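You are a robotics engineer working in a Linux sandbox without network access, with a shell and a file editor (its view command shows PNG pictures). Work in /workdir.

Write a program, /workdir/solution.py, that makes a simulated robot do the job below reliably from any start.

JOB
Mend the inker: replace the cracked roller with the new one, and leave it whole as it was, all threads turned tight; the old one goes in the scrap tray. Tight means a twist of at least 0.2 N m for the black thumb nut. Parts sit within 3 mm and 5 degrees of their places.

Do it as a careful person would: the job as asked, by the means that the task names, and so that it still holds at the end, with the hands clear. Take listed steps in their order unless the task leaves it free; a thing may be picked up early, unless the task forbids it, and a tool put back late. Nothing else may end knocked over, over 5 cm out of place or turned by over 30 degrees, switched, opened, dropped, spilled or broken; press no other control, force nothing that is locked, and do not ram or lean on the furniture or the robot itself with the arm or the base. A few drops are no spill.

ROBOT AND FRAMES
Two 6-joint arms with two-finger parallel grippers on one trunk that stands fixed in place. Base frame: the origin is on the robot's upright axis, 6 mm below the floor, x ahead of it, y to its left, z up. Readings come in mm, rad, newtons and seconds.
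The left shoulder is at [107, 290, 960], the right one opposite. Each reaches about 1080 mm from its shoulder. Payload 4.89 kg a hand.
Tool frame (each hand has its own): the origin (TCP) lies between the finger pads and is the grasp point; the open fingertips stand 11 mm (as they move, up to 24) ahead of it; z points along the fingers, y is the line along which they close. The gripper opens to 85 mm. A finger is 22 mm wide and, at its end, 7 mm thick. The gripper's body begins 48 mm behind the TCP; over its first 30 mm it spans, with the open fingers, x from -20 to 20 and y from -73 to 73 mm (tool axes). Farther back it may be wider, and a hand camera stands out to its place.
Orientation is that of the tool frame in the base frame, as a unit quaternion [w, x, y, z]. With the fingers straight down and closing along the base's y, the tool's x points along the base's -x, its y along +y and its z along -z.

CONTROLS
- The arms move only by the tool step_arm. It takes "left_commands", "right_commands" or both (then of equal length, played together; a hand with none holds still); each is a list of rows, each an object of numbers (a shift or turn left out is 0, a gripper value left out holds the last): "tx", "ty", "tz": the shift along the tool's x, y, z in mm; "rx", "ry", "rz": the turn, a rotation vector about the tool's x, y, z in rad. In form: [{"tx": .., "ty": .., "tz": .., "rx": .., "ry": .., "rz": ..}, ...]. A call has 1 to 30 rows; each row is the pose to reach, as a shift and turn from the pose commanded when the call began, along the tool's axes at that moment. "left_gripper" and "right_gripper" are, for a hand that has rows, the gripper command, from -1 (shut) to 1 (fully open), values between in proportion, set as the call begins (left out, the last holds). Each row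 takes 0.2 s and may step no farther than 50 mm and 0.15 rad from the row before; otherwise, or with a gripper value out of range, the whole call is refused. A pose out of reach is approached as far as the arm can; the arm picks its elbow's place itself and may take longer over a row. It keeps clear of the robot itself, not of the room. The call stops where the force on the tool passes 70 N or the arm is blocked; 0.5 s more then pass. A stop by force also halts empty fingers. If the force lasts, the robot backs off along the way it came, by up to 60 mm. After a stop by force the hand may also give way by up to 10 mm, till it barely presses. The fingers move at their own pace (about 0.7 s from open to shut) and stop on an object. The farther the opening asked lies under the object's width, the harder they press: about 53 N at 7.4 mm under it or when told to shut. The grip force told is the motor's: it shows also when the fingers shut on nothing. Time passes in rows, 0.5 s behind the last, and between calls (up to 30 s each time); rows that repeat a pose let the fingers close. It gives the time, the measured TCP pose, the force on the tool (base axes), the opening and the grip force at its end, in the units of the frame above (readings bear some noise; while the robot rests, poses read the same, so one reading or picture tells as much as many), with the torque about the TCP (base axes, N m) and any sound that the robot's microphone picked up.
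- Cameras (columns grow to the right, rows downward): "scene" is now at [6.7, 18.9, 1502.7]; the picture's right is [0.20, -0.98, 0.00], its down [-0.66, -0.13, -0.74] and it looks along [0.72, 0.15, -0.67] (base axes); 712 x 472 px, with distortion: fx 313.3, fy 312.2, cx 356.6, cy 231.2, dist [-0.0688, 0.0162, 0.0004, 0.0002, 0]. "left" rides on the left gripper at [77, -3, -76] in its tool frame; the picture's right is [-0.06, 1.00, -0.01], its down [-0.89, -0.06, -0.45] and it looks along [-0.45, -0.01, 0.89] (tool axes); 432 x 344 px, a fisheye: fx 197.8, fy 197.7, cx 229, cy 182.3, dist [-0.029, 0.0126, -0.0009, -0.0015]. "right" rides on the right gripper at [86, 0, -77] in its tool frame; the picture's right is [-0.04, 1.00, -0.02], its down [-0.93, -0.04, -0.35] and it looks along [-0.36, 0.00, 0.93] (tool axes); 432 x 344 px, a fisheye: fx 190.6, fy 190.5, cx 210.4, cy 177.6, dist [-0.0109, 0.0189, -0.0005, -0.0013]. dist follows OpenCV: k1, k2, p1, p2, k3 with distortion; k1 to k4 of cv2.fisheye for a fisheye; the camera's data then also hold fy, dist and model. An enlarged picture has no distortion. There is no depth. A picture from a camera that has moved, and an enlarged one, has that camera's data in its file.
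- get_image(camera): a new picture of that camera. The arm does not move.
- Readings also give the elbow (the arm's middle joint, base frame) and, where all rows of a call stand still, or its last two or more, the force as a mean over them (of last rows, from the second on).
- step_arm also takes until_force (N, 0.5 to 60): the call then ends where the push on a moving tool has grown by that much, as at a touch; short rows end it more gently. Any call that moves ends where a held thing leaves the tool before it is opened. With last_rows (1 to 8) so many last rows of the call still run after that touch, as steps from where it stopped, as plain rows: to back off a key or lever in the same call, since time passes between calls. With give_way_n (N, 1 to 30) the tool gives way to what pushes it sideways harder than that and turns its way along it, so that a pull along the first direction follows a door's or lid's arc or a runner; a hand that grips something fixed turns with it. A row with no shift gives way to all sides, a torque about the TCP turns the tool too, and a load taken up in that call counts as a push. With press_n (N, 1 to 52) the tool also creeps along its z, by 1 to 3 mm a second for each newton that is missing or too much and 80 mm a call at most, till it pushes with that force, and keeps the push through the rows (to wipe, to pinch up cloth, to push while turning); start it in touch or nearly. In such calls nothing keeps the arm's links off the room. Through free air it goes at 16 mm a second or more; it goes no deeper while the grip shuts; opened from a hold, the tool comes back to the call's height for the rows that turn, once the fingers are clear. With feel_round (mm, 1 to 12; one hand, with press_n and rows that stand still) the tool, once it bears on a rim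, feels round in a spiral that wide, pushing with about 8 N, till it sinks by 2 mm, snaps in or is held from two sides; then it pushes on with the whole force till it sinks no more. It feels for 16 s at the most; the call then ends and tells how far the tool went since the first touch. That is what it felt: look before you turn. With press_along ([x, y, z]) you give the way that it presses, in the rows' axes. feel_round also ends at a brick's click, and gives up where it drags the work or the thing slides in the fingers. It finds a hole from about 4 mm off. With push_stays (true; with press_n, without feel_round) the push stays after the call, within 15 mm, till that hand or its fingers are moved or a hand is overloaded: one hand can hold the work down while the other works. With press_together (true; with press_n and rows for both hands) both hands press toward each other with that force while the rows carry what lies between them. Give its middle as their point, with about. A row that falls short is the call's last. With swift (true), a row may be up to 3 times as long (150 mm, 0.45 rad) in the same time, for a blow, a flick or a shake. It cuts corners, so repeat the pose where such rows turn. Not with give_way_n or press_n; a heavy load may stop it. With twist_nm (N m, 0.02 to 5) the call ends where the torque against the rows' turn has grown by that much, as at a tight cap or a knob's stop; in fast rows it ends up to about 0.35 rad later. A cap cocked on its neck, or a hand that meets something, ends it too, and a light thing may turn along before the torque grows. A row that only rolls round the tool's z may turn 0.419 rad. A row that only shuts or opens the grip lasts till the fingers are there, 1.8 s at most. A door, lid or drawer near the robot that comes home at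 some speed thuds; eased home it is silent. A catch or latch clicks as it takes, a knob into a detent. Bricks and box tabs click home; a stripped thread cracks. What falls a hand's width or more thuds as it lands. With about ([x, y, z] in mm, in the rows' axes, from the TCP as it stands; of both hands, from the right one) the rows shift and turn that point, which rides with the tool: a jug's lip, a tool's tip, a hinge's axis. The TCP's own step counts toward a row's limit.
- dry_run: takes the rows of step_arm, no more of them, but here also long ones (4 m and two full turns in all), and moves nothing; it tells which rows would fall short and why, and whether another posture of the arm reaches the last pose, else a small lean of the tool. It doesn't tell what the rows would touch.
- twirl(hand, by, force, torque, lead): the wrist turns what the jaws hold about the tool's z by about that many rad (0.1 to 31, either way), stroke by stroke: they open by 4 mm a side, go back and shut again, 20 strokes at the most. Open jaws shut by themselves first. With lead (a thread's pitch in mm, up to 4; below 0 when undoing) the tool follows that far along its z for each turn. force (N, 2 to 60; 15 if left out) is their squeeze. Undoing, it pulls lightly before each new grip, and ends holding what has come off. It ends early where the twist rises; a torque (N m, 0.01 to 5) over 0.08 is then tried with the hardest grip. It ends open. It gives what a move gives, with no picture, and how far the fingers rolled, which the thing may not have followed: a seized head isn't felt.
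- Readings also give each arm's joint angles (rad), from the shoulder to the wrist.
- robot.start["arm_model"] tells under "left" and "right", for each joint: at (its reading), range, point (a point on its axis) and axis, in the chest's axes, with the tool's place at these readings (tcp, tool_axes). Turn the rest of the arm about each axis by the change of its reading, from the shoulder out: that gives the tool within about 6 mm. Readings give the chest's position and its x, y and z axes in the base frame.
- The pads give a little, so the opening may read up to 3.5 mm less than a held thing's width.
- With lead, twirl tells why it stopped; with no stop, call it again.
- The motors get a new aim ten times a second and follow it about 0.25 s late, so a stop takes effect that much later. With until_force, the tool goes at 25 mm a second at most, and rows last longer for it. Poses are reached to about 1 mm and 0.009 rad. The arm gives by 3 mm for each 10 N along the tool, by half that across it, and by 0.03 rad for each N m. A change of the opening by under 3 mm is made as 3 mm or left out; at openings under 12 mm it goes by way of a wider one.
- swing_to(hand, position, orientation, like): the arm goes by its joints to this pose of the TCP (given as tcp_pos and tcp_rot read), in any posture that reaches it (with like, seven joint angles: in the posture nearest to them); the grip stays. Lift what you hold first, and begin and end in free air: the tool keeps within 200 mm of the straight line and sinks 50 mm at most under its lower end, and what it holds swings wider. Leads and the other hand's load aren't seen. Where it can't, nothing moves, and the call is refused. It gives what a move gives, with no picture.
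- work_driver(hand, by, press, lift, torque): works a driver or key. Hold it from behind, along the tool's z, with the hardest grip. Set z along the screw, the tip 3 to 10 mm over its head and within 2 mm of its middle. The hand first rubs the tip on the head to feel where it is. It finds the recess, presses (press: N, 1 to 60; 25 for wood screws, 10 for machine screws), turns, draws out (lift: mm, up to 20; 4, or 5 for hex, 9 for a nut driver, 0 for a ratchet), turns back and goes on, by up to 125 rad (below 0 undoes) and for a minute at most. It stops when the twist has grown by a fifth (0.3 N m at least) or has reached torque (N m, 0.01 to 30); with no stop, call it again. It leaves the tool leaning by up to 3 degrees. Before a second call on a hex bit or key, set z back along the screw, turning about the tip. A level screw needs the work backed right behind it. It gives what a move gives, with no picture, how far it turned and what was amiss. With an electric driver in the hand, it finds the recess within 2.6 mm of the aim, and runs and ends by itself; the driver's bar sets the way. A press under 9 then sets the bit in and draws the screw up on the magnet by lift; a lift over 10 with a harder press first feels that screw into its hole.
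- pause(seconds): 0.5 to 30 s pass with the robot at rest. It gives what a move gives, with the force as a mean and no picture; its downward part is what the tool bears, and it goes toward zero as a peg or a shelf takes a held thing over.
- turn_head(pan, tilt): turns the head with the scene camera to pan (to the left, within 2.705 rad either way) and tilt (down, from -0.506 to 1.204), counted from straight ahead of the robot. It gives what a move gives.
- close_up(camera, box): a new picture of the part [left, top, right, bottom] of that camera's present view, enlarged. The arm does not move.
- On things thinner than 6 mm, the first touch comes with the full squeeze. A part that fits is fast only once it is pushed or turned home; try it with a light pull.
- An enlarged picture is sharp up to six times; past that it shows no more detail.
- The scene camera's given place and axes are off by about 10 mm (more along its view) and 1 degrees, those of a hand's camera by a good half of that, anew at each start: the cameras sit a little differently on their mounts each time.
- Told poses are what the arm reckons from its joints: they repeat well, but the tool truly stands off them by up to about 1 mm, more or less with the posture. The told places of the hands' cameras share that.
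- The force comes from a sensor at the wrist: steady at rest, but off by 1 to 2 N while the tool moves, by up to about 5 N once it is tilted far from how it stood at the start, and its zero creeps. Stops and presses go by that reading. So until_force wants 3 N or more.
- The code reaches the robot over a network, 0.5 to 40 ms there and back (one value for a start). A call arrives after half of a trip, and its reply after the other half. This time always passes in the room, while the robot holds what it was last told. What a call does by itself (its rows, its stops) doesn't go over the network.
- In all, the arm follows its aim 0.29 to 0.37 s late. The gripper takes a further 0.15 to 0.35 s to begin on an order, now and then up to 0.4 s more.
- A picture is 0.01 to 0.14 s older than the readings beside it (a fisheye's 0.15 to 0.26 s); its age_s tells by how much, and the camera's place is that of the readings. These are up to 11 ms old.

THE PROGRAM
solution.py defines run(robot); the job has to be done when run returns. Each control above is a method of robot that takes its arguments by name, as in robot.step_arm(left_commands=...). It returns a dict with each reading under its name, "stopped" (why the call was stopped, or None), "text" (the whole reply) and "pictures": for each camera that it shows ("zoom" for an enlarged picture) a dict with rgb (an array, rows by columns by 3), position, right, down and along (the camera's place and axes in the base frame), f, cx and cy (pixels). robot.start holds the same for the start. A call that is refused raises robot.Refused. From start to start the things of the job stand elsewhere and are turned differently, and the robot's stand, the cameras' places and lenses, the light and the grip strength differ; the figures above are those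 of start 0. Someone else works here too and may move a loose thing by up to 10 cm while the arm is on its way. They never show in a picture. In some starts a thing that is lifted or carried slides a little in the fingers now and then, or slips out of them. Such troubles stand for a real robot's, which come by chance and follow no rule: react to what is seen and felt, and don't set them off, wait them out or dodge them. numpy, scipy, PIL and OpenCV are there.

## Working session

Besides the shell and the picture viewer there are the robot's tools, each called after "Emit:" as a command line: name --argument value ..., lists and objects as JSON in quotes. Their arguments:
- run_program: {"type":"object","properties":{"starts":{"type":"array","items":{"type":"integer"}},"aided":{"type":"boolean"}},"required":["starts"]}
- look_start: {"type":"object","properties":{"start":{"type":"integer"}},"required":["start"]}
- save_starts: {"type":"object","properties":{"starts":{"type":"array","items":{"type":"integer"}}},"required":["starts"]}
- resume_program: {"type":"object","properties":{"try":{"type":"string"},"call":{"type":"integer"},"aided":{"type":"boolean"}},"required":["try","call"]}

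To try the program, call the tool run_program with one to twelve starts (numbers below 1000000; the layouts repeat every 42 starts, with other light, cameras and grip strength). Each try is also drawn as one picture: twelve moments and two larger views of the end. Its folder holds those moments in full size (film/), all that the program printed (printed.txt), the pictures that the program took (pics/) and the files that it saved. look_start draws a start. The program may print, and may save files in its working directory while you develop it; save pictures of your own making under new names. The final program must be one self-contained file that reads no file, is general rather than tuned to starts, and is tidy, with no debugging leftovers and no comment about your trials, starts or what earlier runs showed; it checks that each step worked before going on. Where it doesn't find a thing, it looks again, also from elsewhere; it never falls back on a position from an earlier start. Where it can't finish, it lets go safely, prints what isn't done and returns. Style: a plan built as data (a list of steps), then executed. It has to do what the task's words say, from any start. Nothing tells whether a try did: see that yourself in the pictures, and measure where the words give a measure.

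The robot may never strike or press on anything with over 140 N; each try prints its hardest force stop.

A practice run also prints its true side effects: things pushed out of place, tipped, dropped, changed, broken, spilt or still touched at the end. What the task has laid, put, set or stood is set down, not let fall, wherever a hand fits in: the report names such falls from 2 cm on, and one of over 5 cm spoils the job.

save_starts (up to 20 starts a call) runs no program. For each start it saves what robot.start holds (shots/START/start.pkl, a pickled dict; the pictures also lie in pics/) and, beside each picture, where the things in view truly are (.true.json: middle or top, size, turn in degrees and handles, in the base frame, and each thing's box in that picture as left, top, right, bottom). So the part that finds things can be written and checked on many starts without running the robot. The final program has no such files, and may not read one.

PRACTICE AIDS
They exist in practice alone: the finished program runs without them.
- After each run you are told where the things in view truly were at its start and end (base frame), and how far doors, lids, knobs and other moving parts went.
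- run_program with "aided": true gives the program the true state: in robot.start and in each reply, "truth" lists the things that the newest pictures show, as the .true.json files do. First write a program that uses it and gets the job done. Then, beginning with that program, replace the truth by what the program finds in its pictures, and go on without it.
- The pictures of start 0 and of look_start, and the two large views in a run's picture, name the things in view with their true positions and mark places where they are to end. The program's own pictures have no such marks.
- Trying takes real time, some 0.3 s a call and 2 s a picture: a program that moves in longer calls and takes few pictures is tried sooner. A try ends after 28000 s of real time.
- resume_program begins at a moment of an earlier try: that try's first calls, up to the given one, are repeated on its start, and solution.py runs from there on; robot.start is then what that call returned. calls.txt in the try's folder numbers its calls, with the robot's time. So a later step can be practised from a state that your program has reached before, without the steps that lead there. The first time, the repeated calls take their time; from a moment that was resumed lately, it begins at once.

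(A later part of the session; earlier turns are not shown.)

```bash
cd /workdir && cat src/50_parts.py src/60_bench.py
```

```text
# ---------------------------------------------------------------- the loose parts

# A place for a part: its pose there, the thing that holds it, how far it has to rise to come free,
# and what speaks against that place.
Spot = namedtuple("Spot", "pose holder depth cost", defaults=[0.0])


class Part(Placed):
    """A loose part. half is half its width in the fingers, foot how far it reaches below its origin.

    spins are the turns that leave its shape alike. leans are the hand's slants (degrees) about the
    closing line, each with how far off the middle the fingers then take it.
    """

    spins, sides = [np.eye(4)], (np.pi / 2, -np.pi / 2)
    leans = [(0, 0), (-7, 0), (7, 0), (-14, 0), (14, 0), (-22, 0), (22, 0), (30, 0)]

    def __init__(self, name, body, half, foot, pose, scale):
        super().__init__(body, pose, scale)
        self.name, self.half, self.foot = name, half * scale, foot * scale
        self.gape = 2 * self.half + 16
        self.spot = Spot(pose, None, 0.0)

    def grasp(self, side, lean, off, depth):
        """The tool's pose in the part's frame, with the fingertips this far below the part's origin."""
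        ahead = (depth - 11 * abs(np.sin(lean))) / np.cos(lean)
        return turn(z=side) @ DOWN @ shift(x=off) @ turn(y=lean) @ shift(z=ahead - fingertip(2 * self.half))

    def grasps(self):
        """Pairs of what speaks against a grasp and that grasp, the best first."""
        return sorted([(8 * np.radians(lean) ** 2 + abs(off) / 40 + 0.08 * (self.depths[0] - depth),
                        self.grasp(side, np.radians(lean), off, depth))
                       for side in self.sides for lean, off in self.leans for depth in self.depths], key=lambda g: g[0])

    def approach(self, pose, grasp):
        """The tool's poses on its way to the part: over it, right before it and round it."""
        near = pose @ shift(z=20) @ grasp
        return raised(near, 18 + self.half), near, pose @ grasp

    def fills(self, arm):
        """Whether the fingers are shut on something as wide as this part."""
        return arm.squeeze > 5 and -4 < arm.opening - 2 * self.half < 2.5

    def extent(self, pose, margin=0.0):
        """The corners of a box round the part at this pose."""
        corners = self.scale * self.body.corners
        return apply(pose, block(*zip(corners.min(axis=0) - margin, corners.max(axis=0) + margin)))

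    def hull_points(self):
        low, high = self.scale * self.body.corners.min(axis=0), self.scale * self.body.corners.max(axis=0)
        return block((low[0], high[0]), np.linspace(low[1], high[1], 9), (low[2], high[2]))


class Roller(Part):
    spins = [turn(y=a) for a in np.radians(np.arange(-48, 49, 4))]
    leans = Part.leans + [(15, 20), (20, 28), (25, 36)]
    depths, free_at = (15, 11), FRAME_TOP + BEARING
    loose = (3, 3, 1.5, 0.01, 0, 0.03, 0)
    gripped = (0.5, 3, 3, 0.05, 0, 0.005, 0)

    def __init__(self, name, radius, pose, scale):
        super().__init__(name, roller_body(radius), radius, radius, pose, scale)


class Bridge(Part):
    depths, free_at = (10, 6), STUD_TOP + BRIDGE_HALF
    loose = (3, 3, 1, 0.005, 0.01, 0.03, 0)
    gripped = (0.5, 3, 3, 0.05, 0.01, 0.005, 0)

    def __init__(self, name, pose, scale):
        super().__init__(name, bridge_body(), 12.0, BRIDGE_FOOT, pose, scale)


class Nut(Part):
    spins = [turn(z=a) for a in np.radians(np.arange(-180, 180, 10))]
    sides, leans, free_at = (0.0,), [(0, 0), (-8, 0), (-14, 0)], STUD_TOP + NUT_HALF
    loose = (3, 3, 0.7, 0, 0, 0, 0)
    gripped = (3, 0.5, 2, 0.01, 0.04, 0, 0)

    def __init__(self, name, pose, scale):
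        super().__init__(name, nut_body(), 13.6, NUT_HALF, pose, scale)
        self.depths = (self.foot - 2.5,)


# ---------------------------------------------------------------- what is known of the bench

WORK_HEIGHT = 740.0  # only where the first search begins; the cameras measure the table
HAND_MOUNT = (5, 5, 5, 0.008, 0.008, 0.008, 0)
HEAD_MOUNT = (10, 10, 15, 0.02, 0.02, 0.02, 0)


class Bench:
    """The robot, its cameras and where everything stands."""

    def __init__(self, robot):
        self.robot = robot
        self.arms = {name: Arm(robot, name) for name in HANDS}
        self.mounts = {name: Placed(None, np.eye(4)) for name in (*HANDS, "scene")}
        self.first = {name: View(robot.start["pictures"][name], mount) for name, mount in self.mounts.items()}
        self.wide = {name: View(robot.start["pictures"][name], mount) for name, mount in self.mounts.items()}
        self.lenses = {name: inverse(arm.pose) @ self.wide[name].told for name, arm in self.arms.items()}
        self.frame = self.rack = self.tray = self.table = None
        self.parts = {}

    # Pictures

    def look(self, camera, points=None):
        """A camera's whole picture, or an enlarged one of these points."""
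        wide = self.wide[camera]
        if camera in HANDS:
            self.arms[camera].rest()
            wide.told = self.arms[camera].pose @ self.lenses[camera]
        if points is None:
            view = View(self.robot.get_image(camera=camera)["pictures"][camera], wide.mount)
            wide.told = view.told
        else:
            pixels = wide.project(points)
            low = pixels.min(axis=0).clip(0, wide.size - 40)
            high = pixels.max(axis=0).clip(low + 40, wide.size)
            view = View(self.robot.close_up(camera=camera, box=[int(v) for v in (*low, *high)])["pictures"]["zoom"], wide.mount)
        debug_look(self, camera, view)  #DBG
        return view

    def fingers(self, arm):
        return [Placed(pads_body(arm.opening), arm.pose), Placed(knuckles_body(arm.opening), arm.pose)]

    def things(self, *without):
        return [t for t in (self.frame, self.rack, self.tray, *self.parts.values()) if t and t not in without]

    def home(self, arm):
        return shift(520, 600 * arm.side, 1230) @ DOWN

    def face(self, point):
        self.robot.turn_head(pan=float(np.arctan2(point[1], point[0])), tilt=0.75)
        self.robot.pause(seconds=0.5)
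        return self.look("scene")

    # The first survey

    def survey(self):
        """Find the inker, the rack, the tray and the other things, and calibrate the cameras on the way."""
        for arm in self.arms.values():
            arm.travel(self.home(arm), opening=85)
        inker, overview, closer = self.spot()
        views, sights = [self.first[name] for name in HANDS], []
        for name, arm in self.arms.items():
            views.append(self.look(name))
            sights += self.calibrate(arm)
            self.measure(arm, inker, sights)
            arm.travel(arm.within_reach(inker.pose @ shift(-150, 230 * arm.side, 400) @ DOWN))
            views.append(self.look(name))
            arm.travel(self.home(arm))
        self.register(closer, inker)
        self.furnish(inker)
        self.find_rack(overview, (closer, [inker], []))
        self.table = Table(self.frame.pose)
        pose, width, length = red_rectangle(self.table, [overview, *views[2:]], self.things())
        if pose is None:
            raise Trouble("the scrap tray is not to be seen")
        self.tray, self.tray_size = Placed(tray_body(width, length), pose), np.array([width, length])
        self.table.carve([overview, *views], self.things(), self.rack, self.tray)
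        debug_survey(self, overview)  #DBG

    def spot(self):
        """The inker as the head sees it, with the pictures that show it."""
        for pan in (0.0, 0.3, -0.3):
            likeness, pose = spot_inker(self.face([np.cos(pan), np.sin(pan)]), WORK_HEIGHT)
            overview = self.face(pose[:3, 3])
            inker = Placed(self.whole_inker(), pose)
            closer = self.look("scene", apply(pose, block(both(70), both(190), (-20, 220))))
            results = []
            for scale in (0.91, 0.97, 1.03, 1.09):
                inker.scale = scale
                poses = search(closer, inker, [pose @ turn(z=a) for a in (-0.06, 0, 0.06)], grid((40, 24, 0), 4), 4, keep=1)
                score = best_fit(closer, inker, poses, (10, 10, 0, 0.01, 0.01, 0.05, 0.03), widths=(8, 4, 2, 1.5))
                results.append((score, levelled(inker.pose), inker.scale))
            score, inker.pose, inker.scale = max(results, key=lambda r: r[0])
            debug("spot", likeness, [r[0] for r in results], inker.pose[:3, 3], inker.scale)  #DBG
            if likeness > 0.5 and score > 0.5:
                return inker, overview, closer
        raise Trouble("the inker is not to be seen")

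    @staticmethod
    def assembly(frame):
        """The parts where they sit in the whole inker."""
        scale, foot, parts = frame.scale, STACK_FOOT, []
        for name, radius in (("cracked roller", 22.0), ("copper roller", 17.85), ("cream roller", 14.1)):
            parts.append(Roller(name, radius, frame.at(z=foot + radius), scale))
            foot += 2 * radius
        parts.append(Bridge("bridge", frame.at(z=FRAME_TOP + BRIDGE_HALF), scale))
        return parts + [Nut(f"{side} nut", frame.at(y=SIDE[side] * STUD_Y, z=BRIDGE_TOP + NUT_HALF), scale) for side in HANDS]

    def whole_inker(self):
        frame = Placed(frame_body(), np.eye(4))
        return Body(*frame.body.solids, *[apply(part.pose, part.body.solids[0]) for part in self.assembly(frame)])

    def calibrate(self, arm):
        """Find where the hand's camera really sits, by the fingers that it sees."""
        mount, sights = self.mounts[arm.name], []
        for opening in (30, 85):
            arm.grip(opening)
            view = self.look(arm.name, apply(arm.pose, block(both(22), both(opening / 2 + 20), (-30, 35))))
            pads, knuckles = self.fingers(arm)
            sights.append((view, [pads], [knuckles]))
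        results = []
        for pose in search(view, pads, [pads.pose], grid((18, 18, 18), 1.5), 1.5, [knuckles], keep=3):
            mount.pose = shift(*view.told[:3, :3].T @ (pads.pose - pose)[:3, 3])
            fit(sights, {mount: HAND_MOUNT})
            results.append((sum(support(v, things[0], others)[0] for v, things, others in sights), mount.pose))
        mount.pose = max(results, key=lambda r: r[0])[1]
        debug("fingers", arm.name, [r[0] for r in results], motion(mount.pose) * [1, 1, 1, 57, 57, 57])  #DBG
        return sights

    def measure(self, arm, inker, sights):
        """Fit the inker and the hand's camera to views from two sides."""
        for number, bearing in enumerate((0.15, 0.9)):
            arm.travel(arm.within_reach(inker.at(z=100) @ turn(z=-arm.side * bearing) @ turn(y=-0.62) @ DOWN @ shift(-80, 0, -250)))
            view = self.look(arm.name, apply(inker.matrix, block(both(65), both(135), (0, 200))))
            if number == 0:
                across = grid((70, 50, 0), 4) @ arm.pose[:3, :3].T
                poses = search(view, inker, [shift(*d * arm.pose[:3, 2]) @ inker.pose for d in range(-40, 41, 16)], across, 4, keep=3)
                best_fit(view, inker, poses, (10, 10, 10, 0, 0, 0.03, 0), self.fingers(arm), (8, 4, 2))
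            sights.append((view, [inker], self.fingers(arm)))
        fit(sights, {inker: (10, 10, 10, 0, 0, 0.03, 0.03), **{self.mounts[name]: HAND_MOUNT for name in HANDS}}, (8, 5, 3, 2, 1.2))
        scores = [support(view, inker, others)[0] for view, _, others in sights[-2:]]
        debug("measure", arm.name, scores, inker.pose[:3, 3], np.degrees(heading(inker.pose)), inker.scale, motion(self.mounts[arm.name].pose) * [1, 1, 1, 57, 57, 57])  #DBG
        if min(scores) < 0.4:
            raise Trouble("the hand's camera does not confirm the inker")

    def register(self, view, inker):
        """Correct the head's camera so that it sees the inker where the hands do."""
        seen = search(view, inker, [inker.pose], grid((90, 60, 0), 3), 3, keep=1)[0]
        view.mount.pose = view.mount.pose @ shift(*view.pose[:3, :3].T @ (inker.pose - seen)[:3, 3])
        fit([(view, [inker], [])], {view.mount: (20, 20, 30, 0.02, 0.02, 0.02, 0)}, (10, 6, 3, 1.5))

    def furnish(self, inker):
        self.frame = Placed(frame_body(), inker.pose, inker.scale)
        self.parts = {part.name: part for part in self.assembly(self.frame)}
        self.seats = {name: inverse(self.frame.pose) @ part.pose for name, part in self.parts.items()}
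        self.seats["new roller"] = self.seats["cracked roller"]
        for part in self.parts.values():
            part.spot, = self.spots(part, "inker")

    def find_rack(self, overview, inker_sight):
        """The rack is searched for round the blue roller that it carries."""
        scale = self.frame.scale
        red, green, blue = np.moveaxis(overview.tone, 2, 0)
        blueness = blue - 0.7 * red - 0.3 * green
        spots = apply(self.frame.at(z=RACK_SEAT_Z), grid((250, 600, 0), 6))

        def mean_at(points):
            return sample(blueness, overview.project(spots[:, None] + scale * points @ self.frame.pose[:3, :3].T)).mean(axis=1)

        along = np.linspace(-55, 55, 9)
        contrast = mean_at(block((-14, 0, 14), along, (0,))) - np.maximum(*[mean_at(block((x,), along, (0,))) for x in both(50)])
        roller = Roller("new roller", 22.0, placed(self.frame.pose, spots[contrast.argmax()]), scale)
        view = self.look("scene", apply(roller.pose, block((-250, 170), both(170), (-35, 10))))
        rack = Placed(rack_body(), at_height(roller.pose, self.frame.pose[2, 3]), scale)
        poses = search(view, rack, [rack.pose @ turn(z=a) for a in np.arange(-0.2, 0.21, 0.04)], grid((160, 120, 0), 4), 4)
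        score = best_fit(view, rack, poses, (5, 5, 0, 0, 0, 0.03, 0), [roller])
        fit([inker_sight, (view, [rack], [roller])], {view.mount: HEAD_MOUNT, rack: (5, 5, 0, 0, 0, 0.02, 0)}, (3, 1.5))
        poses = search(view, roller, [placed(rack.pose, roller.pose[:3, 3])], grid((20, 20, 0), 2), 2, [rack], keep=2)
        found = best_fit(view, roller, poses, roller.loose, [rack])
        debug("rack", contrast.max(), score, found, rack.pose[:3, 3], np.degrees(heading(rack.pose)), roller.pose[:3, 3], motion(view.mount.pose) * [1, 1, 1, 57, 57, 57])  #DBG
        if min(score, found) < 0.35:
            raise Trouble("the rack with the new roller is not to be seen")
        self.rack, self.parts[roller.name] = rack, roller
        roller.spot = min(self.rack_spots(roller), key=lambda spot: gap(spot.pose, roller.pose))

    # Looking at the parts

    def nearby(self, part):
        return [thing for thing in self.things(part) if thing.distance(part.extent(part.pose)).min() < 120]

    def confirm(self, arm, part):
        """Look at a part that lies before the hand and correct its pose; tells whether it is there."""
        view = self.look(arm.name, part.extent(part.pose, 16))
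        others, believed = self.fingers(arm) + self.nearby(part), part.pose
        poses = [believed, *search(view, part, [believed], grid((12, 12, 0), 1), 1, others, keep=2)]
        score = best_fit(view, part, poses, part.loose, others)
        debug("  confirm", part.name, round(score, 2), motion(inverse(believed) @ part.pose) * [1, 1, 1, 57, 57, 57], part.pose[:3, 3], debug_truth(part.name, part.pose[:3, 3]))  #DBG
        debug_view(view, [part], others, f"{part.name} {score:.2f}")  #DBG
        if score < 0.35:
            part.pose = believed
        return score >= 0.35

    def sight(self, arm, part, hold, spot):
        """How the part lies in the hand, and where the same picture shows its spot."""
        part.pose = arm.pose @ hold
        view = self.look(arm.name, np.vstack([part.extent(pose, 14) for pose in (part.pose, raised(spot.pose, spot.depth))]))
        fingers, goal = self.fingers(arm), spot.pose
        tilts = [arm.pose @ placed(turn(y=a) @ hold, hold[:3, 3]) for a in np.arange(-0.3, 0.31, 0.05)]
        poses = [part.pose, *search(view, part, tilts, grid((14, 0, 10), 1) @ arm.pose[:3, :3].T, 1, fingers, keep=2)]
        score = best_fit(view, part, poses, part.gripped, fingers)
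        debug("  in hand", part.name, round(score, 2), motion(inverse(arm.pose @ hold) @ part.pose) * [1, 1, 1, 57, 57, 57], part.pose[:3, 3], debug_truth(part.name, part.pose[:3, 3]))  #DBG
        debug_view(view, [part], fingers, f"held {score:.2f}")  #DBG
        if score < 0.3:
            raise Trouble(f"the {part.name} is not to be seen in the hand")
        if spot.holder in (self.frame, self.rack):
            holder = Placed(spot.holder.body, spot.holder.pose, spot.holder.scale)
            fit([(view, [holder], [*fingers, *self.parts.values()])], {holder: (1.5, 1.5, 0.5, 0, 0, 0.004, 0)})
            goal = holder.pose @ inverse(spot.holder.pose) @ goal
            debug("  holder", support(view, holder, [*fingers, *self.parts.values()]), motion(inverse(spot.holder.pose) @ holder.pose) * [1, 1, 1, 57, 57, 57])  #DBG
            debug_view(view, [part, holder], [*fingers, *self.parts.values()], f"held {score:.2f}")  #DBG
        return inverse(arm.pose) @ part.pose, goal

    # Places for the parts

    def spots(self, part, place):
        """Where the part can go in this place, the best first."""
        if place == "inker":
            seat = self.seats[part.name]
            return [Spot(self.frame.pose @ seat, self.frame, part.scale * part.free_at - seat[2, 3])]
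        if place == "tray":
            return [Spot(self.tray.at(z=TRAY_FLOOR + part.foot), self.tray, TRAY_RIM - TRAY_FLOOR)]
        if not isinstance(part, Roller):
            return self.free_spots(part)
        return self.rack_spots(part) + [spot._replace(cost=spot.cost + 3) for spot in self.free_spots(part)]

    def rack_spots(self, part):
        seats = [self.rack.at(x, 0, RACK_SEAT_Z) for x in RACK_SEATS]
        return [Spot(seat, self.rack, part.scale * (RACK_TOP + BEARING - RACK_SEAT_Z), 0.1 * rank) for rank, seat in enumerate(seats)
                if all(other.distance(seat[None, :3, 3]) > 25 for other in self.parts.values() if other is not part)]

    def free_spots(self, part):
        """Bare places on the table, near the inker's front and apart from the edge and from other things."""
        offsets = grid((220, 480, 0), 15)
        middles = apply(self.frame.pose, offsets)
        footprint = part.hull_points()[::2] * [1, 1, 0] @ self.frame.pose[:3, :3].T
        points = (middles[:, None] + footprint + 8 * UP).reshape(-1, 3)
        room = np.min([self.table.room(points), *[thing.distance(points) for thing in self.things(part)]], axis=0)
        room = room.reshape(len(middles), -1).min(axis=1)
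        handy = (-110, 0.6 * self.seats[part.name][1, 3], 0)
        costs = np.linalg.norm(offsets - handy, axis=1) / 200 + (40 - room).clip(0) / 12
        spots = []
        while len(spots) < 14 and np.any(room > 15):
            best = np.argmin(np.where(room > 15, costs, IMPOSSIBLE))
            spots.append(Spot(placed(self.frame.pose, middles[best] + part.foot * UP), None, 0.0, costs[best]))
            room[np.linalg.norm(offsets - offsets[best], axis=1) < 70] = 0
        return spots

    # Room to move

    def crowding(self, arm, tool, opening, things, load=None):
        """What speaks against this tool pose: about 1 for each limit that is just kept."""
        spare, roll, links = arm.posture(tool)
        if spare < 3 or abs(roll) > ROLL_LIMIT:
            return IMPOSSIBLE
        tips, rest = hand_points(opening)
        points = apply(tool, np.vstack([tips, rest] if load is None else [tips, rest, tips, load]))
        near = [thing.distance(points) for thing in things if np.hypot(*(thing.pose - tool)[:2, 3]) < 300]
        room = np.min([points[:, 2] - self.frame.pose[2, 3], *near], axis=0)
        bones = np.linspace(links[:, :3], links[:, 3:6], 8).reshape(-1, 3)
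        girth = np.tile(links[:, 6], 8)
        arm_room = (np.minimum(self.frame.distance(bones), bones[:, 2] - self.frame.pose[2, 3]) - girth).min()
        shortfalls = [(12 - spare) / 8, (1.0 - room[:len(tips)].min()) / 0.5, (4 - room[len(tips):].min()) / 2, (20 - arm_room) / 6]
        clear = np.array([self.table.distance(points).min(axis=1), (self.table.distance(bones) - girth).min(axis=1)])
        hindrance = 4 * np.logaddexp(0, (8 - clear) / 6) + 0.3 * np.logaddexp(0, (50 - clear) / 20)
        return float(np.exp(np.minimum(shortfalls, 8)).sum() + np.sum(hindrance * [0.8, 0.2]))

    def go(self, arm, goal, opening=None, part=None, hold=None):
        """Take the hand, with what it holds, to a pose in free air."""
        for other in self.arms.values():
            if other is not arm:
                self.park(other)
        arm.travel(*self.route(arm, goal, opening or arm.opening, part, hold), opening=opening)

    def park(self, arm):
        if gap(arm.pose, self.home(arm))[0] > 20:
            arm.travel(*self.route(arm, self.home(arm), arm.opening))

    def route(self, arm, goal, opening, part=None, hold=None):
        """Up, across and down, no higher than is needed."""
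        if gap(arm.aim, goal)[0] < 25 and gap(arm.aim, goal)[1] < 0.3:
            return [goal]
        load = apply(hold, part.hull_points()) if part else np.zeros((0, 3))
        things = self.things(part) + [Placed(Body(block(both(35), both(112), (0, 200))), self.frame.pose, self.frame.scale)]
        routes = []
        for height in (0, 120, 180, 250, 290, 340, 380):
            level = self.frame.pose[2, 3] + height
            ends = [arm.within_reach(at_height(p, level)) if p[2, 3] < level else p for p in (arm.aim, goal)]
            across = max(self.crowding(arm, raised(p, -6), opening, things, load) for p in arm.way(*ends, 20))
            upright = max(self.crowding(arm, p, opening, things[:-1], load) for p in arm.way(arm.aim, ends[0]) + arm.way(goal, ends[1]))
            routes.append((across + upright + height / 300, ends))
            if across < 0.2:
                break
        ends = min(routes, key=lambda r: r[0])[1]
        debug("  route", np.array([r[0] for r in routes]))  #DBG
        return [p for p in ends if p is not arm.aim and p is not goal] + [goal]
```

```bash
cd /workdir && cat src/70_job.py dev/dbg.py dev/lg.sh dev/build.sh dev/ed.py
```

```text
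# ---------------------------------------------------------------- choosing hand and grasp

# How a part goes from where it is to a spot: the tool's pose is the part's pose @ spin @ grasp.
Choice = namedtuple("Choice", "cost spot spin")


def sweep(bench, arm, nut, grasp, pose):
    """The longest stroke round a nut on its stud: its cost, its first spin and its angle, anticlockwise."""
    tools = [pose @ spin @ grasp for spin in nut.spins]
    things, count = bench.things(nut), len(tools)
    costs = np.array([bench.crowding(arm, tool, nut.gape, things) + IMPOSSIBLE * (arm.posture(raised(tool, 20))[0] < 2) for tool in tools])
    runs = [(costs.take(range(first, first + steps + 1), mode="wrap").max() + 0.7 * count / steps, first, steps)
            for first in range(count) for steps in range(6, count)]
    cost, first, steps = min(runs)
    return cost + 2 * (grasp[2, 2] > -0.999), nut.spins[first], 2 * np.pi * steps / count


def choose_spin(bench, arm, part, grasp, spots, limit=IMPOSSIBLE):
    """The best of these spots for the part in this grasp, and how the hand is turned round the part there."""
    best, things = Choice(limit, None, None), bench.things(part)
    for spot in spots:
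        if spot.cost >= best.cost or arm.posture(placed(DOWN, spot.pose[:3, 3]))[0] < -250:
            continue
        if isinstance(part, Nut) and spot.holder is bench.frame:
            cost, spin, angle = sweep(bench, arm, part, grasp, spot.pose)
            return Choice(cost, spot, spin @ turn(z=angle / 2)) if cost < limit else best
        options = []
        for spin in part.spins:
            tool = spot.pose @ spin @ grasp
            options.append((spot.cost + 5 * (1 + tool[2, 2]) + 0.1 * (1 + tool[:2, 0] @ unit(tool[:2, 3] - arm.base[:2])), spin))
        for cost, spin in sorted(options, key=lambda option: option[0]):
            if cost >= best.cost:
                break
            (over, near, tool), worst = part.approach(spot.pose @ spin, grasp), 0.0
            for pose, opening in ((tool, part.gape), (tool, 2 * part.half), (near, part.gape),
                                  (raised(tool, spot.depth + 8), 2 * part.half), (None, part.gape)):
                if cost + worst < best.cost:
                    worst = max(worst, bench.crowding(arm, arm.within_reach(over) if pose is None else pose, opening, things))
            if cost + worst < best.cost:
                best = Choice(cost + worst, spot, spin)
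    return best


def choose_grasp(bench, part, spots):
    """The hand, the grasp and the spin for taking the part so that it can go to one of these spots."""
    best, source = (IMPOSSIBLE, None, None, None), [part.spot._replace(pose=part.pose, cost=0.0)]
    for cost, grasp in part.grasps():
        for arm in bench.arms.values():
            start = choose_spin(bench, arm, part, grasp, source, best[0] - cost) if cost < best[0] else None
            if start and start.spot:
                end = choose_spin(bench, arm, part, grasp, spots, best[0] - cost - start.cost)
                if end.spot:
                    best = cost + start.cost + end.cost, arm, grasp, start.spin
    debug("  choice", round(best[0], 2), best[1] and (best[1].name, motion(best[2] @ DOWN), np.degrees(rotvec(best[3]))))  #DBG
    return best


# ---------------------------------------------------------------- the work

class Fitter:
    """Moves the parts. While a hand has one, hold is the part's pose in that hand."""

    def __init__(self, bench):
        self.bench, self.arm, self.hold = bench, None, None

    def bring(self, name, place):
        part = self.bench.parts[name]
        spots = self.bench.spots(part, place)
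        self.take(part, spots)
        self.put(part, spots)

    def threaded(self, part, spot):
        return isinstance(part, Nut) and spot.holder is self.bench.frame

    def take(self, part, spots):
        cost, arm, grasp, spin = choose_grasp(self.bench, part, spots)
        if cost > 60:
            raise Trouble(f"no hand has room to move the {part.name}")
        self.arm = arm
        self.bench.go(arm, arm.within_reach(part.approach(part.pose @ spin, grasp)[0]), part.gape)
        if not self.bench.confirm(arm, part):
            raise Trouble(f"the {part.name} is not where it was")
        _, near, tool = part.approach(part.pose @ spin, grasp)
        if arm.feel(6, (near, 10), (between(near, tool, 0.8), 5), (tool, 2.5)):
            raise Trouble(f"the fingers met something on their way to the {part.name}")
        if self.threaded(part, part.spot):
            self.unscrew(part, grasp)
        else:
            arm.grip(0)
        if not part.fills(arm):
            raise Trouble(f"the fingers missed the {part.name}")
        self.hold = inverse(grasp)
        start = between(arm.aim, arm.pose, 0.7)
        free = raised(start, part.spot.depth + 6)
        if arm.feel(25, (raised(start, 2), 2), (free, 10), (arm.within_reach(raised(free, 12)), 10)):
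            raise Trouble(f"the {part.name} did not come up")

    def put(self, part, spots):
        arm, bench = self.arm, self.bench
        _, spot, spin = choose_spin(bench, arm, part, inverse(self.hold), spots)
        height = spot.depth + (28 if self.threaded(part, spot) else 20)
        bench.go(arm, arm.within_reach(raised(spot.pose @ spin @ inverse(self.hold), height)), None, part, self.hold)
        self.hold, goal = bench.sight(arm, part, self.hold, spot)
        slack = spot.depth - 3 if self.threaded(part, spot) else 2.5
        if self.lower(part, goal @ spin @ inverse(self.hold), spot, slack) > slack:
            raise Trouble(f"the {part.name} does not go down")
        if self.threaded(part, spot):
            self.screw_down(part, goal)
        self.let_go(part)
        part.pose, part.spot = goal, spot
        if not bench.confirm(arm, part):
            raise Trouble(f"the {part.name} did not stay in its place")

    def lower(self, part, tool, spot, slack):
        """Go straight down toward this pose, letting the seat guide the part; tells how far above it the hand ends."""
        arm, seat = self.arm, tool[2, 3]
        arm.travel(raised(tool, spot.depth + 7), pace=10)
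        if spot.holder is self.bench.frame:
            self.line_up(part, tool)
        for force in (6, 9, 13, 18) if spot.holder in (self.bench.frame, self.bench.rack) else (5,):
            stages = [(spot.depth - 5, 1.5)] if spot.holder is self.bench.frame else []
            legs = [(at_height(arm.aim, seat + z), pace) for z, pace in [*stages, (4, 10), (-7, 1.2)] if seat + z < arm.aim[2, 3]]
            touched = arm.feel(force, *legs)
            debug("  lowered", touched, (arm.pose - tool)[:3, 3])  #DBG
            if arm.pose[2, 3] - seat < slack:
                break
        return arm.pose[2, 3] - seat

    def line_up(self, part, tool):
        """Sink a little at a time, till the readings put the part's ends right over their places."""
        arm, ends = self.arm, apply(self.hold, part.hull_points())
        for _ in range(3):
            debug("  line up", np.abs(apply(arm.pose, ends) - apply(tool, ends))[:, :2].max())  #DBG
            if np.abs(apply(arm.pose, ends) - apply(tool, ends))[:, :2].max() < 0.5:
                break
            correction = inverse(arm.pose) @ at_height(tool, arm.pose[2, 3])
            arm.travel(raised(arm.aim @ nudge(0.6 * motion(correction)), -1.4))

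    def let_go(self, part):
        arm = self.arm
        over, near, _ = part.approach(arm.aim @ self.hold, inverse(self.hold))
        arm.grip(part.gape)
        self.hold = None
        arm.travel(near, arm.within_reach(over), pace=15)

    # The thumb nuts

    def angle_to(self, hold, pose):
        """How far the hand has to turn round a nut, within the wrist's range, to give it this pose's heading."""
        arm = self.arm
        angle = rotvec(inverse(arm.aim @ hold) @ pose)[2]
        roll = arm.posture(arm.aim)[1] - arm.posture(pose @ inverse(hold))[1]
        return angle + 2 * np.pi * np.round((roll - angle) / (2 * np.pi))

    def is_held_down(self):
        """Try the nut with a light pull."""
        arm = self.arm
        height = arm.pose[2, 3]
        arm.rise(3.0, rows=3)
        debug("  pull", arm.pose[2, 3] - height, arm.force)  #DBG
        return arm.pose[2, 3] - height < 1.2

    def unscrew(self, nut, grasp):
        arm, hold = self.arm, inverse(grasp)
        _, spin, stroke = sweep(self.bench, arm, nut, grasp, nut.pose)
        for number in range(int(80 / stroke)):
            if number:
                arm.rise(-3.0)
                arm.screw(hold, -stroke, 0.0, 0.41, 2 * nut.half + 10, wait=3)
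            arm.grip(0)
            if not nut.fills(arm):
                return
            angle = self.angle_to(hold, nut.pose @ spin @ turn(z=stroke))
            arm.screw(hold, angle, PITCH * angle / (2 * np.pi), 0.41)
            if not self.is_held_down():
                nut.spot = nut.spot._replace(depth=nut.spot.depth - (arm.pose @ hold - nut.pose)[2, 3])
                return
        raise Trouble(f"the {nut.name} does not come off")

    def screw_down(self, nut, goal):
        arm, hold = self.arm, self.hold
        _, spin, stroke = sweep(self.bench, arm, nut, inverse(hold), goal)
        light = arm.opening - 2.0
        for number in range(int(80 / stroke)):
            if number:
                back = self.angle_to(hold, goal @ spin @ turn(z=stroke))
                arm.screw(hold, back, (goal - arm.aim @ hold)[2, 3] + 2.0, 0.41, 2 * nut.half + 10, wait=3)
                arm.grip(light)
            angle = self.angle_to(hold, goal @ spin)
            arm.rise(-1.0)
            arm.screw(hold, angle, PITCH * angle / (2 * np.pi), 0.41, twist_nm=0.15)
            if arm.stopped:
                break
        debug_step(self.bench, "seated")  #DBG
        arm.screw(hold, self.angle_to(hold, goal @ spin @ turn(z=min(stroke, 3.0))), 0.0, 0.41, 2 * nut.half + 10, wait=3)
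        arm.grip(0)
        arm.screw(hold, -min(stroke, 1.2), 0.0, 0.04, twist_nm=0.35)
        arm.rise(0, rows=3)


PLAN = [
    ("left nut", "aside"),
    ("right nut", "aside"),
    ("bridge", "aside"),
    ("cream roller", "aside"),
    ("copper roller", "aside"),
    ("cracked roller", "tray"),
    ("new roller", "inker"),
    ("copper roller", "inker"),
    ("cream roller", "inker"),
    ("bridge", "inker"),
    ("left nut", "inker"),
    ("right nut", "inker"),
]


def run(robot):
    robot = Spy(robot)  #DBG
    bench = Bench(robot)
    fitter = Fitter(bench)
    bench.survey()
    for name, place in PLAN:
        debug_step(bench, name, place)  #DBG
        fitter.bring(name, place)


import pickle as _pickle, time as _time
_T0 = _time.time()
_LOG = open('log.txt', 'w')
np.set_printoptions(precision=2, suppress=True, linewidth=200)
def debug(*a):
    print(*a, file=_LOG, flush=True)
def debug_call(arm, rows, options):
    r = arm.reply
    extra = [l for l in r['text'].split('\n') if not l.startswith(('left', 'right', 'chest', 'head', 'time', 'stopped'))]
    debug('   ', '#%d' % _CALLS[0], r['time'], arm.name[0], len(rows), {k.replace(arm.name + '_', ''): (round(v, 2) if isinstance(v, float) else v) for k, v in options.items()}, arm.pose[:3, 3], 'err', arm.pose[:3, 3] - arm.aim[:3, 3], round(gap(arm.pose, arm.aim)[1], 3), 'F', arm.force, 'M', arm.moment, 'w', arm.opening, arm.squeeze, (arm.stopped or '').replace('the force on the tool changed by as much as was asked', 'TOUCH')[:200], extra or '')
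def debug_save(name, obj):
    _pickle.dump(obj, open(name + '.pkl', 'wb'))
_N = [0]
_TRUTH = {}
def debug_look(b, camera, view):
    _N[0] += 1
    view.number = _N[0]
    arm = b.arms.get(camera)
    state = lambda t: (t.pose, t.scale)
    debug_save('v%03d' % _N[0], dict(camera=camera, rgb=view.rgb, told=view.told, focal=view.focal, centre=view.centre, model=view.model, dist=view.dist, mount=view.mount.pose,
        tool=arm and arm.pose, opening=arm and arm.opening, parts={n: state(p) for n, p in b.parts.items()}, frame=b.frame and state(b.frame), rack=b.rack and state(b.rack), tray=b.tray and (b.tray.pose, b.tray_size)))
    debug('  view', _N[0], camera)
def debug_truth(name, point=None):
    key = {'cream roller': 'cream rider roller', 'bridge': 'aluminium bridge', 'left nut': 'black thumb nut', 'right nut': 'black thumb nut', 'tray': 'scrap tray inside'}.get(name, name)
    c = [t for t in _TRUTH.get('now', []) if t['name'] == key]
    if not c: return ''
    t = min(c, key=lambda t: 0 if point is None else np.linalg.norm(np.array(t.get('centre', t.get('top'))) - point))
    return f"truth {t.get('centre', t.get('top'))} yaw {t['yaw'] + 90} tilt {t.get('tilt')}"
_CALLS = [0]
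class Spy:
    def __init__(s, robot): s._r = robot
    def __getattr__(s, n):
        a = getattr(s._r, n)
        if n in ('start', 'Refused'): return a
        def f(**k):
            _CALLS[0] += 1
            r = a(**k)
            if n in ('get_image', 'close_up'): _TRUTH['now'] = r.get('truth', [])
            return r
        return f
def debug_survey(b, overview):
    tb = b.table
    im = sample(overview.rgb, overview.project(tb.cells))[..., ::-1]
    out = [im]
    for h in tb.heights:
        hm = cv2.applyColorMap((h.clip(0) * 0.8).astype(np.uint8), cv2.COLORMAP_JET); hm[h <= 0] = 0; hm[tb.bare & (h <= 0)] = 128; out.append(hm)
    out = np.hstack([o[::-1, ::-1] for o in out]); cv2.imwrite('map.png', out)
    debug('tray', b.tray.pose[:3, 3], np.degrees(heading(b.tray.pose)), b.tray_size)
    return out
def debug_view(view, things, others=(), tag=''):
    z = 2 if view.rgb.shape[1] < 500 else 1.5
    im = cv2.resize(np.ascontiguousarray(view.rgb[..., ::-1]), None, fx=z, fy=z, interpolation=cv2.INTER_CUBIC)
    for t, col in zip(things, [(0, 255, 255), (255, 0, 255), (0, 255, 0), (255, 255, 0)] * 3):
        l, n = outline(view, t, [*things, *others], spacing=5)
        for p in view.project(apply(t.matrix, l)): cv2.circle(im, tuple(np.round(((p + .5) * z - .5) * 16).astype(int).tolist()), 14, col, -1, cv2.LINE_AA, 4)
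    cv2.putText(im, f'{view.number} {tag}', (4, 26), 0, 0.9, (0, 0, 255), 2)
    cv2.imwrite('o%03d.jpg' % view.number, im)
def debug_state(b):
    hn = lambda h: None if h is None else 'frame' if h is b.frame else 'rack' if h is b.rack else 'tray'
    return dict(mounts={n: m.pose for n, m in b.mounts.items()}, frame=(b.frame.pose, b.frame.scale), rack=b.rack.pose, tray=(b.tray.pose, b.tray_size), table=dict(b.table.__dict__),
        parts={n: (p.pose, p.spot.pose, hn(p.spot.holder), p.spot.depth, {k: v for k, v in p.__dict__.items() if k not in ('body', 'pose', 'spot', 'half', 'foot', 'gape', 'depths')}) for n, p in b.parts.items()}, start=getattr(b, '_start', None) or {k: v for k, v in b.robot.start.items()},
        scene=b.wide['scene'].told)
def debug_restore(robot, st):
    class R: start = st['start']
    b = Bench(R); b.robot = robot; b._start = st['start']
    for a in b.arms.values():
        a.robot = robot
        if robot: a.note({**robot.start, 'stopped': None}); a.aim = a.pose
    for n, m in b.mounts.items(): m.pose = st['mounts'][n]
    b.wide['scene'].told = st['scene']
    b.furnish(Placed(None, *st['frame'])); k = b.frame.scale
    b.rack = Placed(rack_body(), st['rack'], k); b.tray = Placed(tray_body(*st['tray'][1]), st['tray'][0]); b.tray_size = st['tray'][1]
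    b.table = Table(b.frame.pose); b.table.__dict__.update(st['table'])
    b.parts['new roller'] = Roller('new roller', 22.0, np.eye(4), k)
    for n, (pose, sp, h, d, rest) in st['parts'].items():
        b.parts[n].__dict__.update(rest); b.parts[n].pose = pose; b.parts[n].spot = Spot(sp, h and getattr(b, h), d)
    return b
_STEP = [0]
def debug_step(b, *what):
    debug('STEP', _STEP[0], *what, 'calls', _CALLS[0], 'wall', round(_time.time() - _T0), 'cpu', round(_time.process_time()))
    debug_save('s%02d' % _STEP[0], debug_state(b)); _STEP[0] += 1
#!/bin/bash
# lg.sh run from to : short log
sed -n "/STEP $2 /,/STEP $3 /p" runs/$1/log.txt | grep -v '^  view' | sed -e 's/  */ /g' -e "s/'until_force'/uf/" -e "s/'gripper'/g/" -e 's/stopped in row/ROW/' -e 's/(left hand)//' -e 's/(right hand)//' -e 's/array//g' | cut -c1-${W:-200}
#!/bin/bash
# dev/build.sh [final | extra files...]
cd /workdir
if [ "$1" = final ]; then cat src/*.py | grep -v '#DBG$' > solution.py; else cat src/*.py dev/dbg.py "$@" > solution.py; fi
python3 -m pyflakes solution.py 2>/dev/null; python3 -c "import ast;ast.parse(open('solution.py').read())"; wc -l solution.py
def sub(path, old, new, n=1):
    path=__import__('glob').glob(f'/workdir/src/{path}*')[0] if path[0].isdigit() else path
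    s=open(path).read(); assert s.count(old)==n,(path,old,s.count(old)); open(path,'w').write(s.replace(old,new))
def cut(path, start, end, new):
    path=__import__('glob').glob(f'/workdir/src/{path}*')[0] if path[0].isdigit() else path
    s=open(path).read(); assert s.count(start)==1,(start,s.count(start)); a=s.index(start); b=s.index(end,a+1) if end else len(s); open(path,'w').write(s[:a]+new+s[b:])
```

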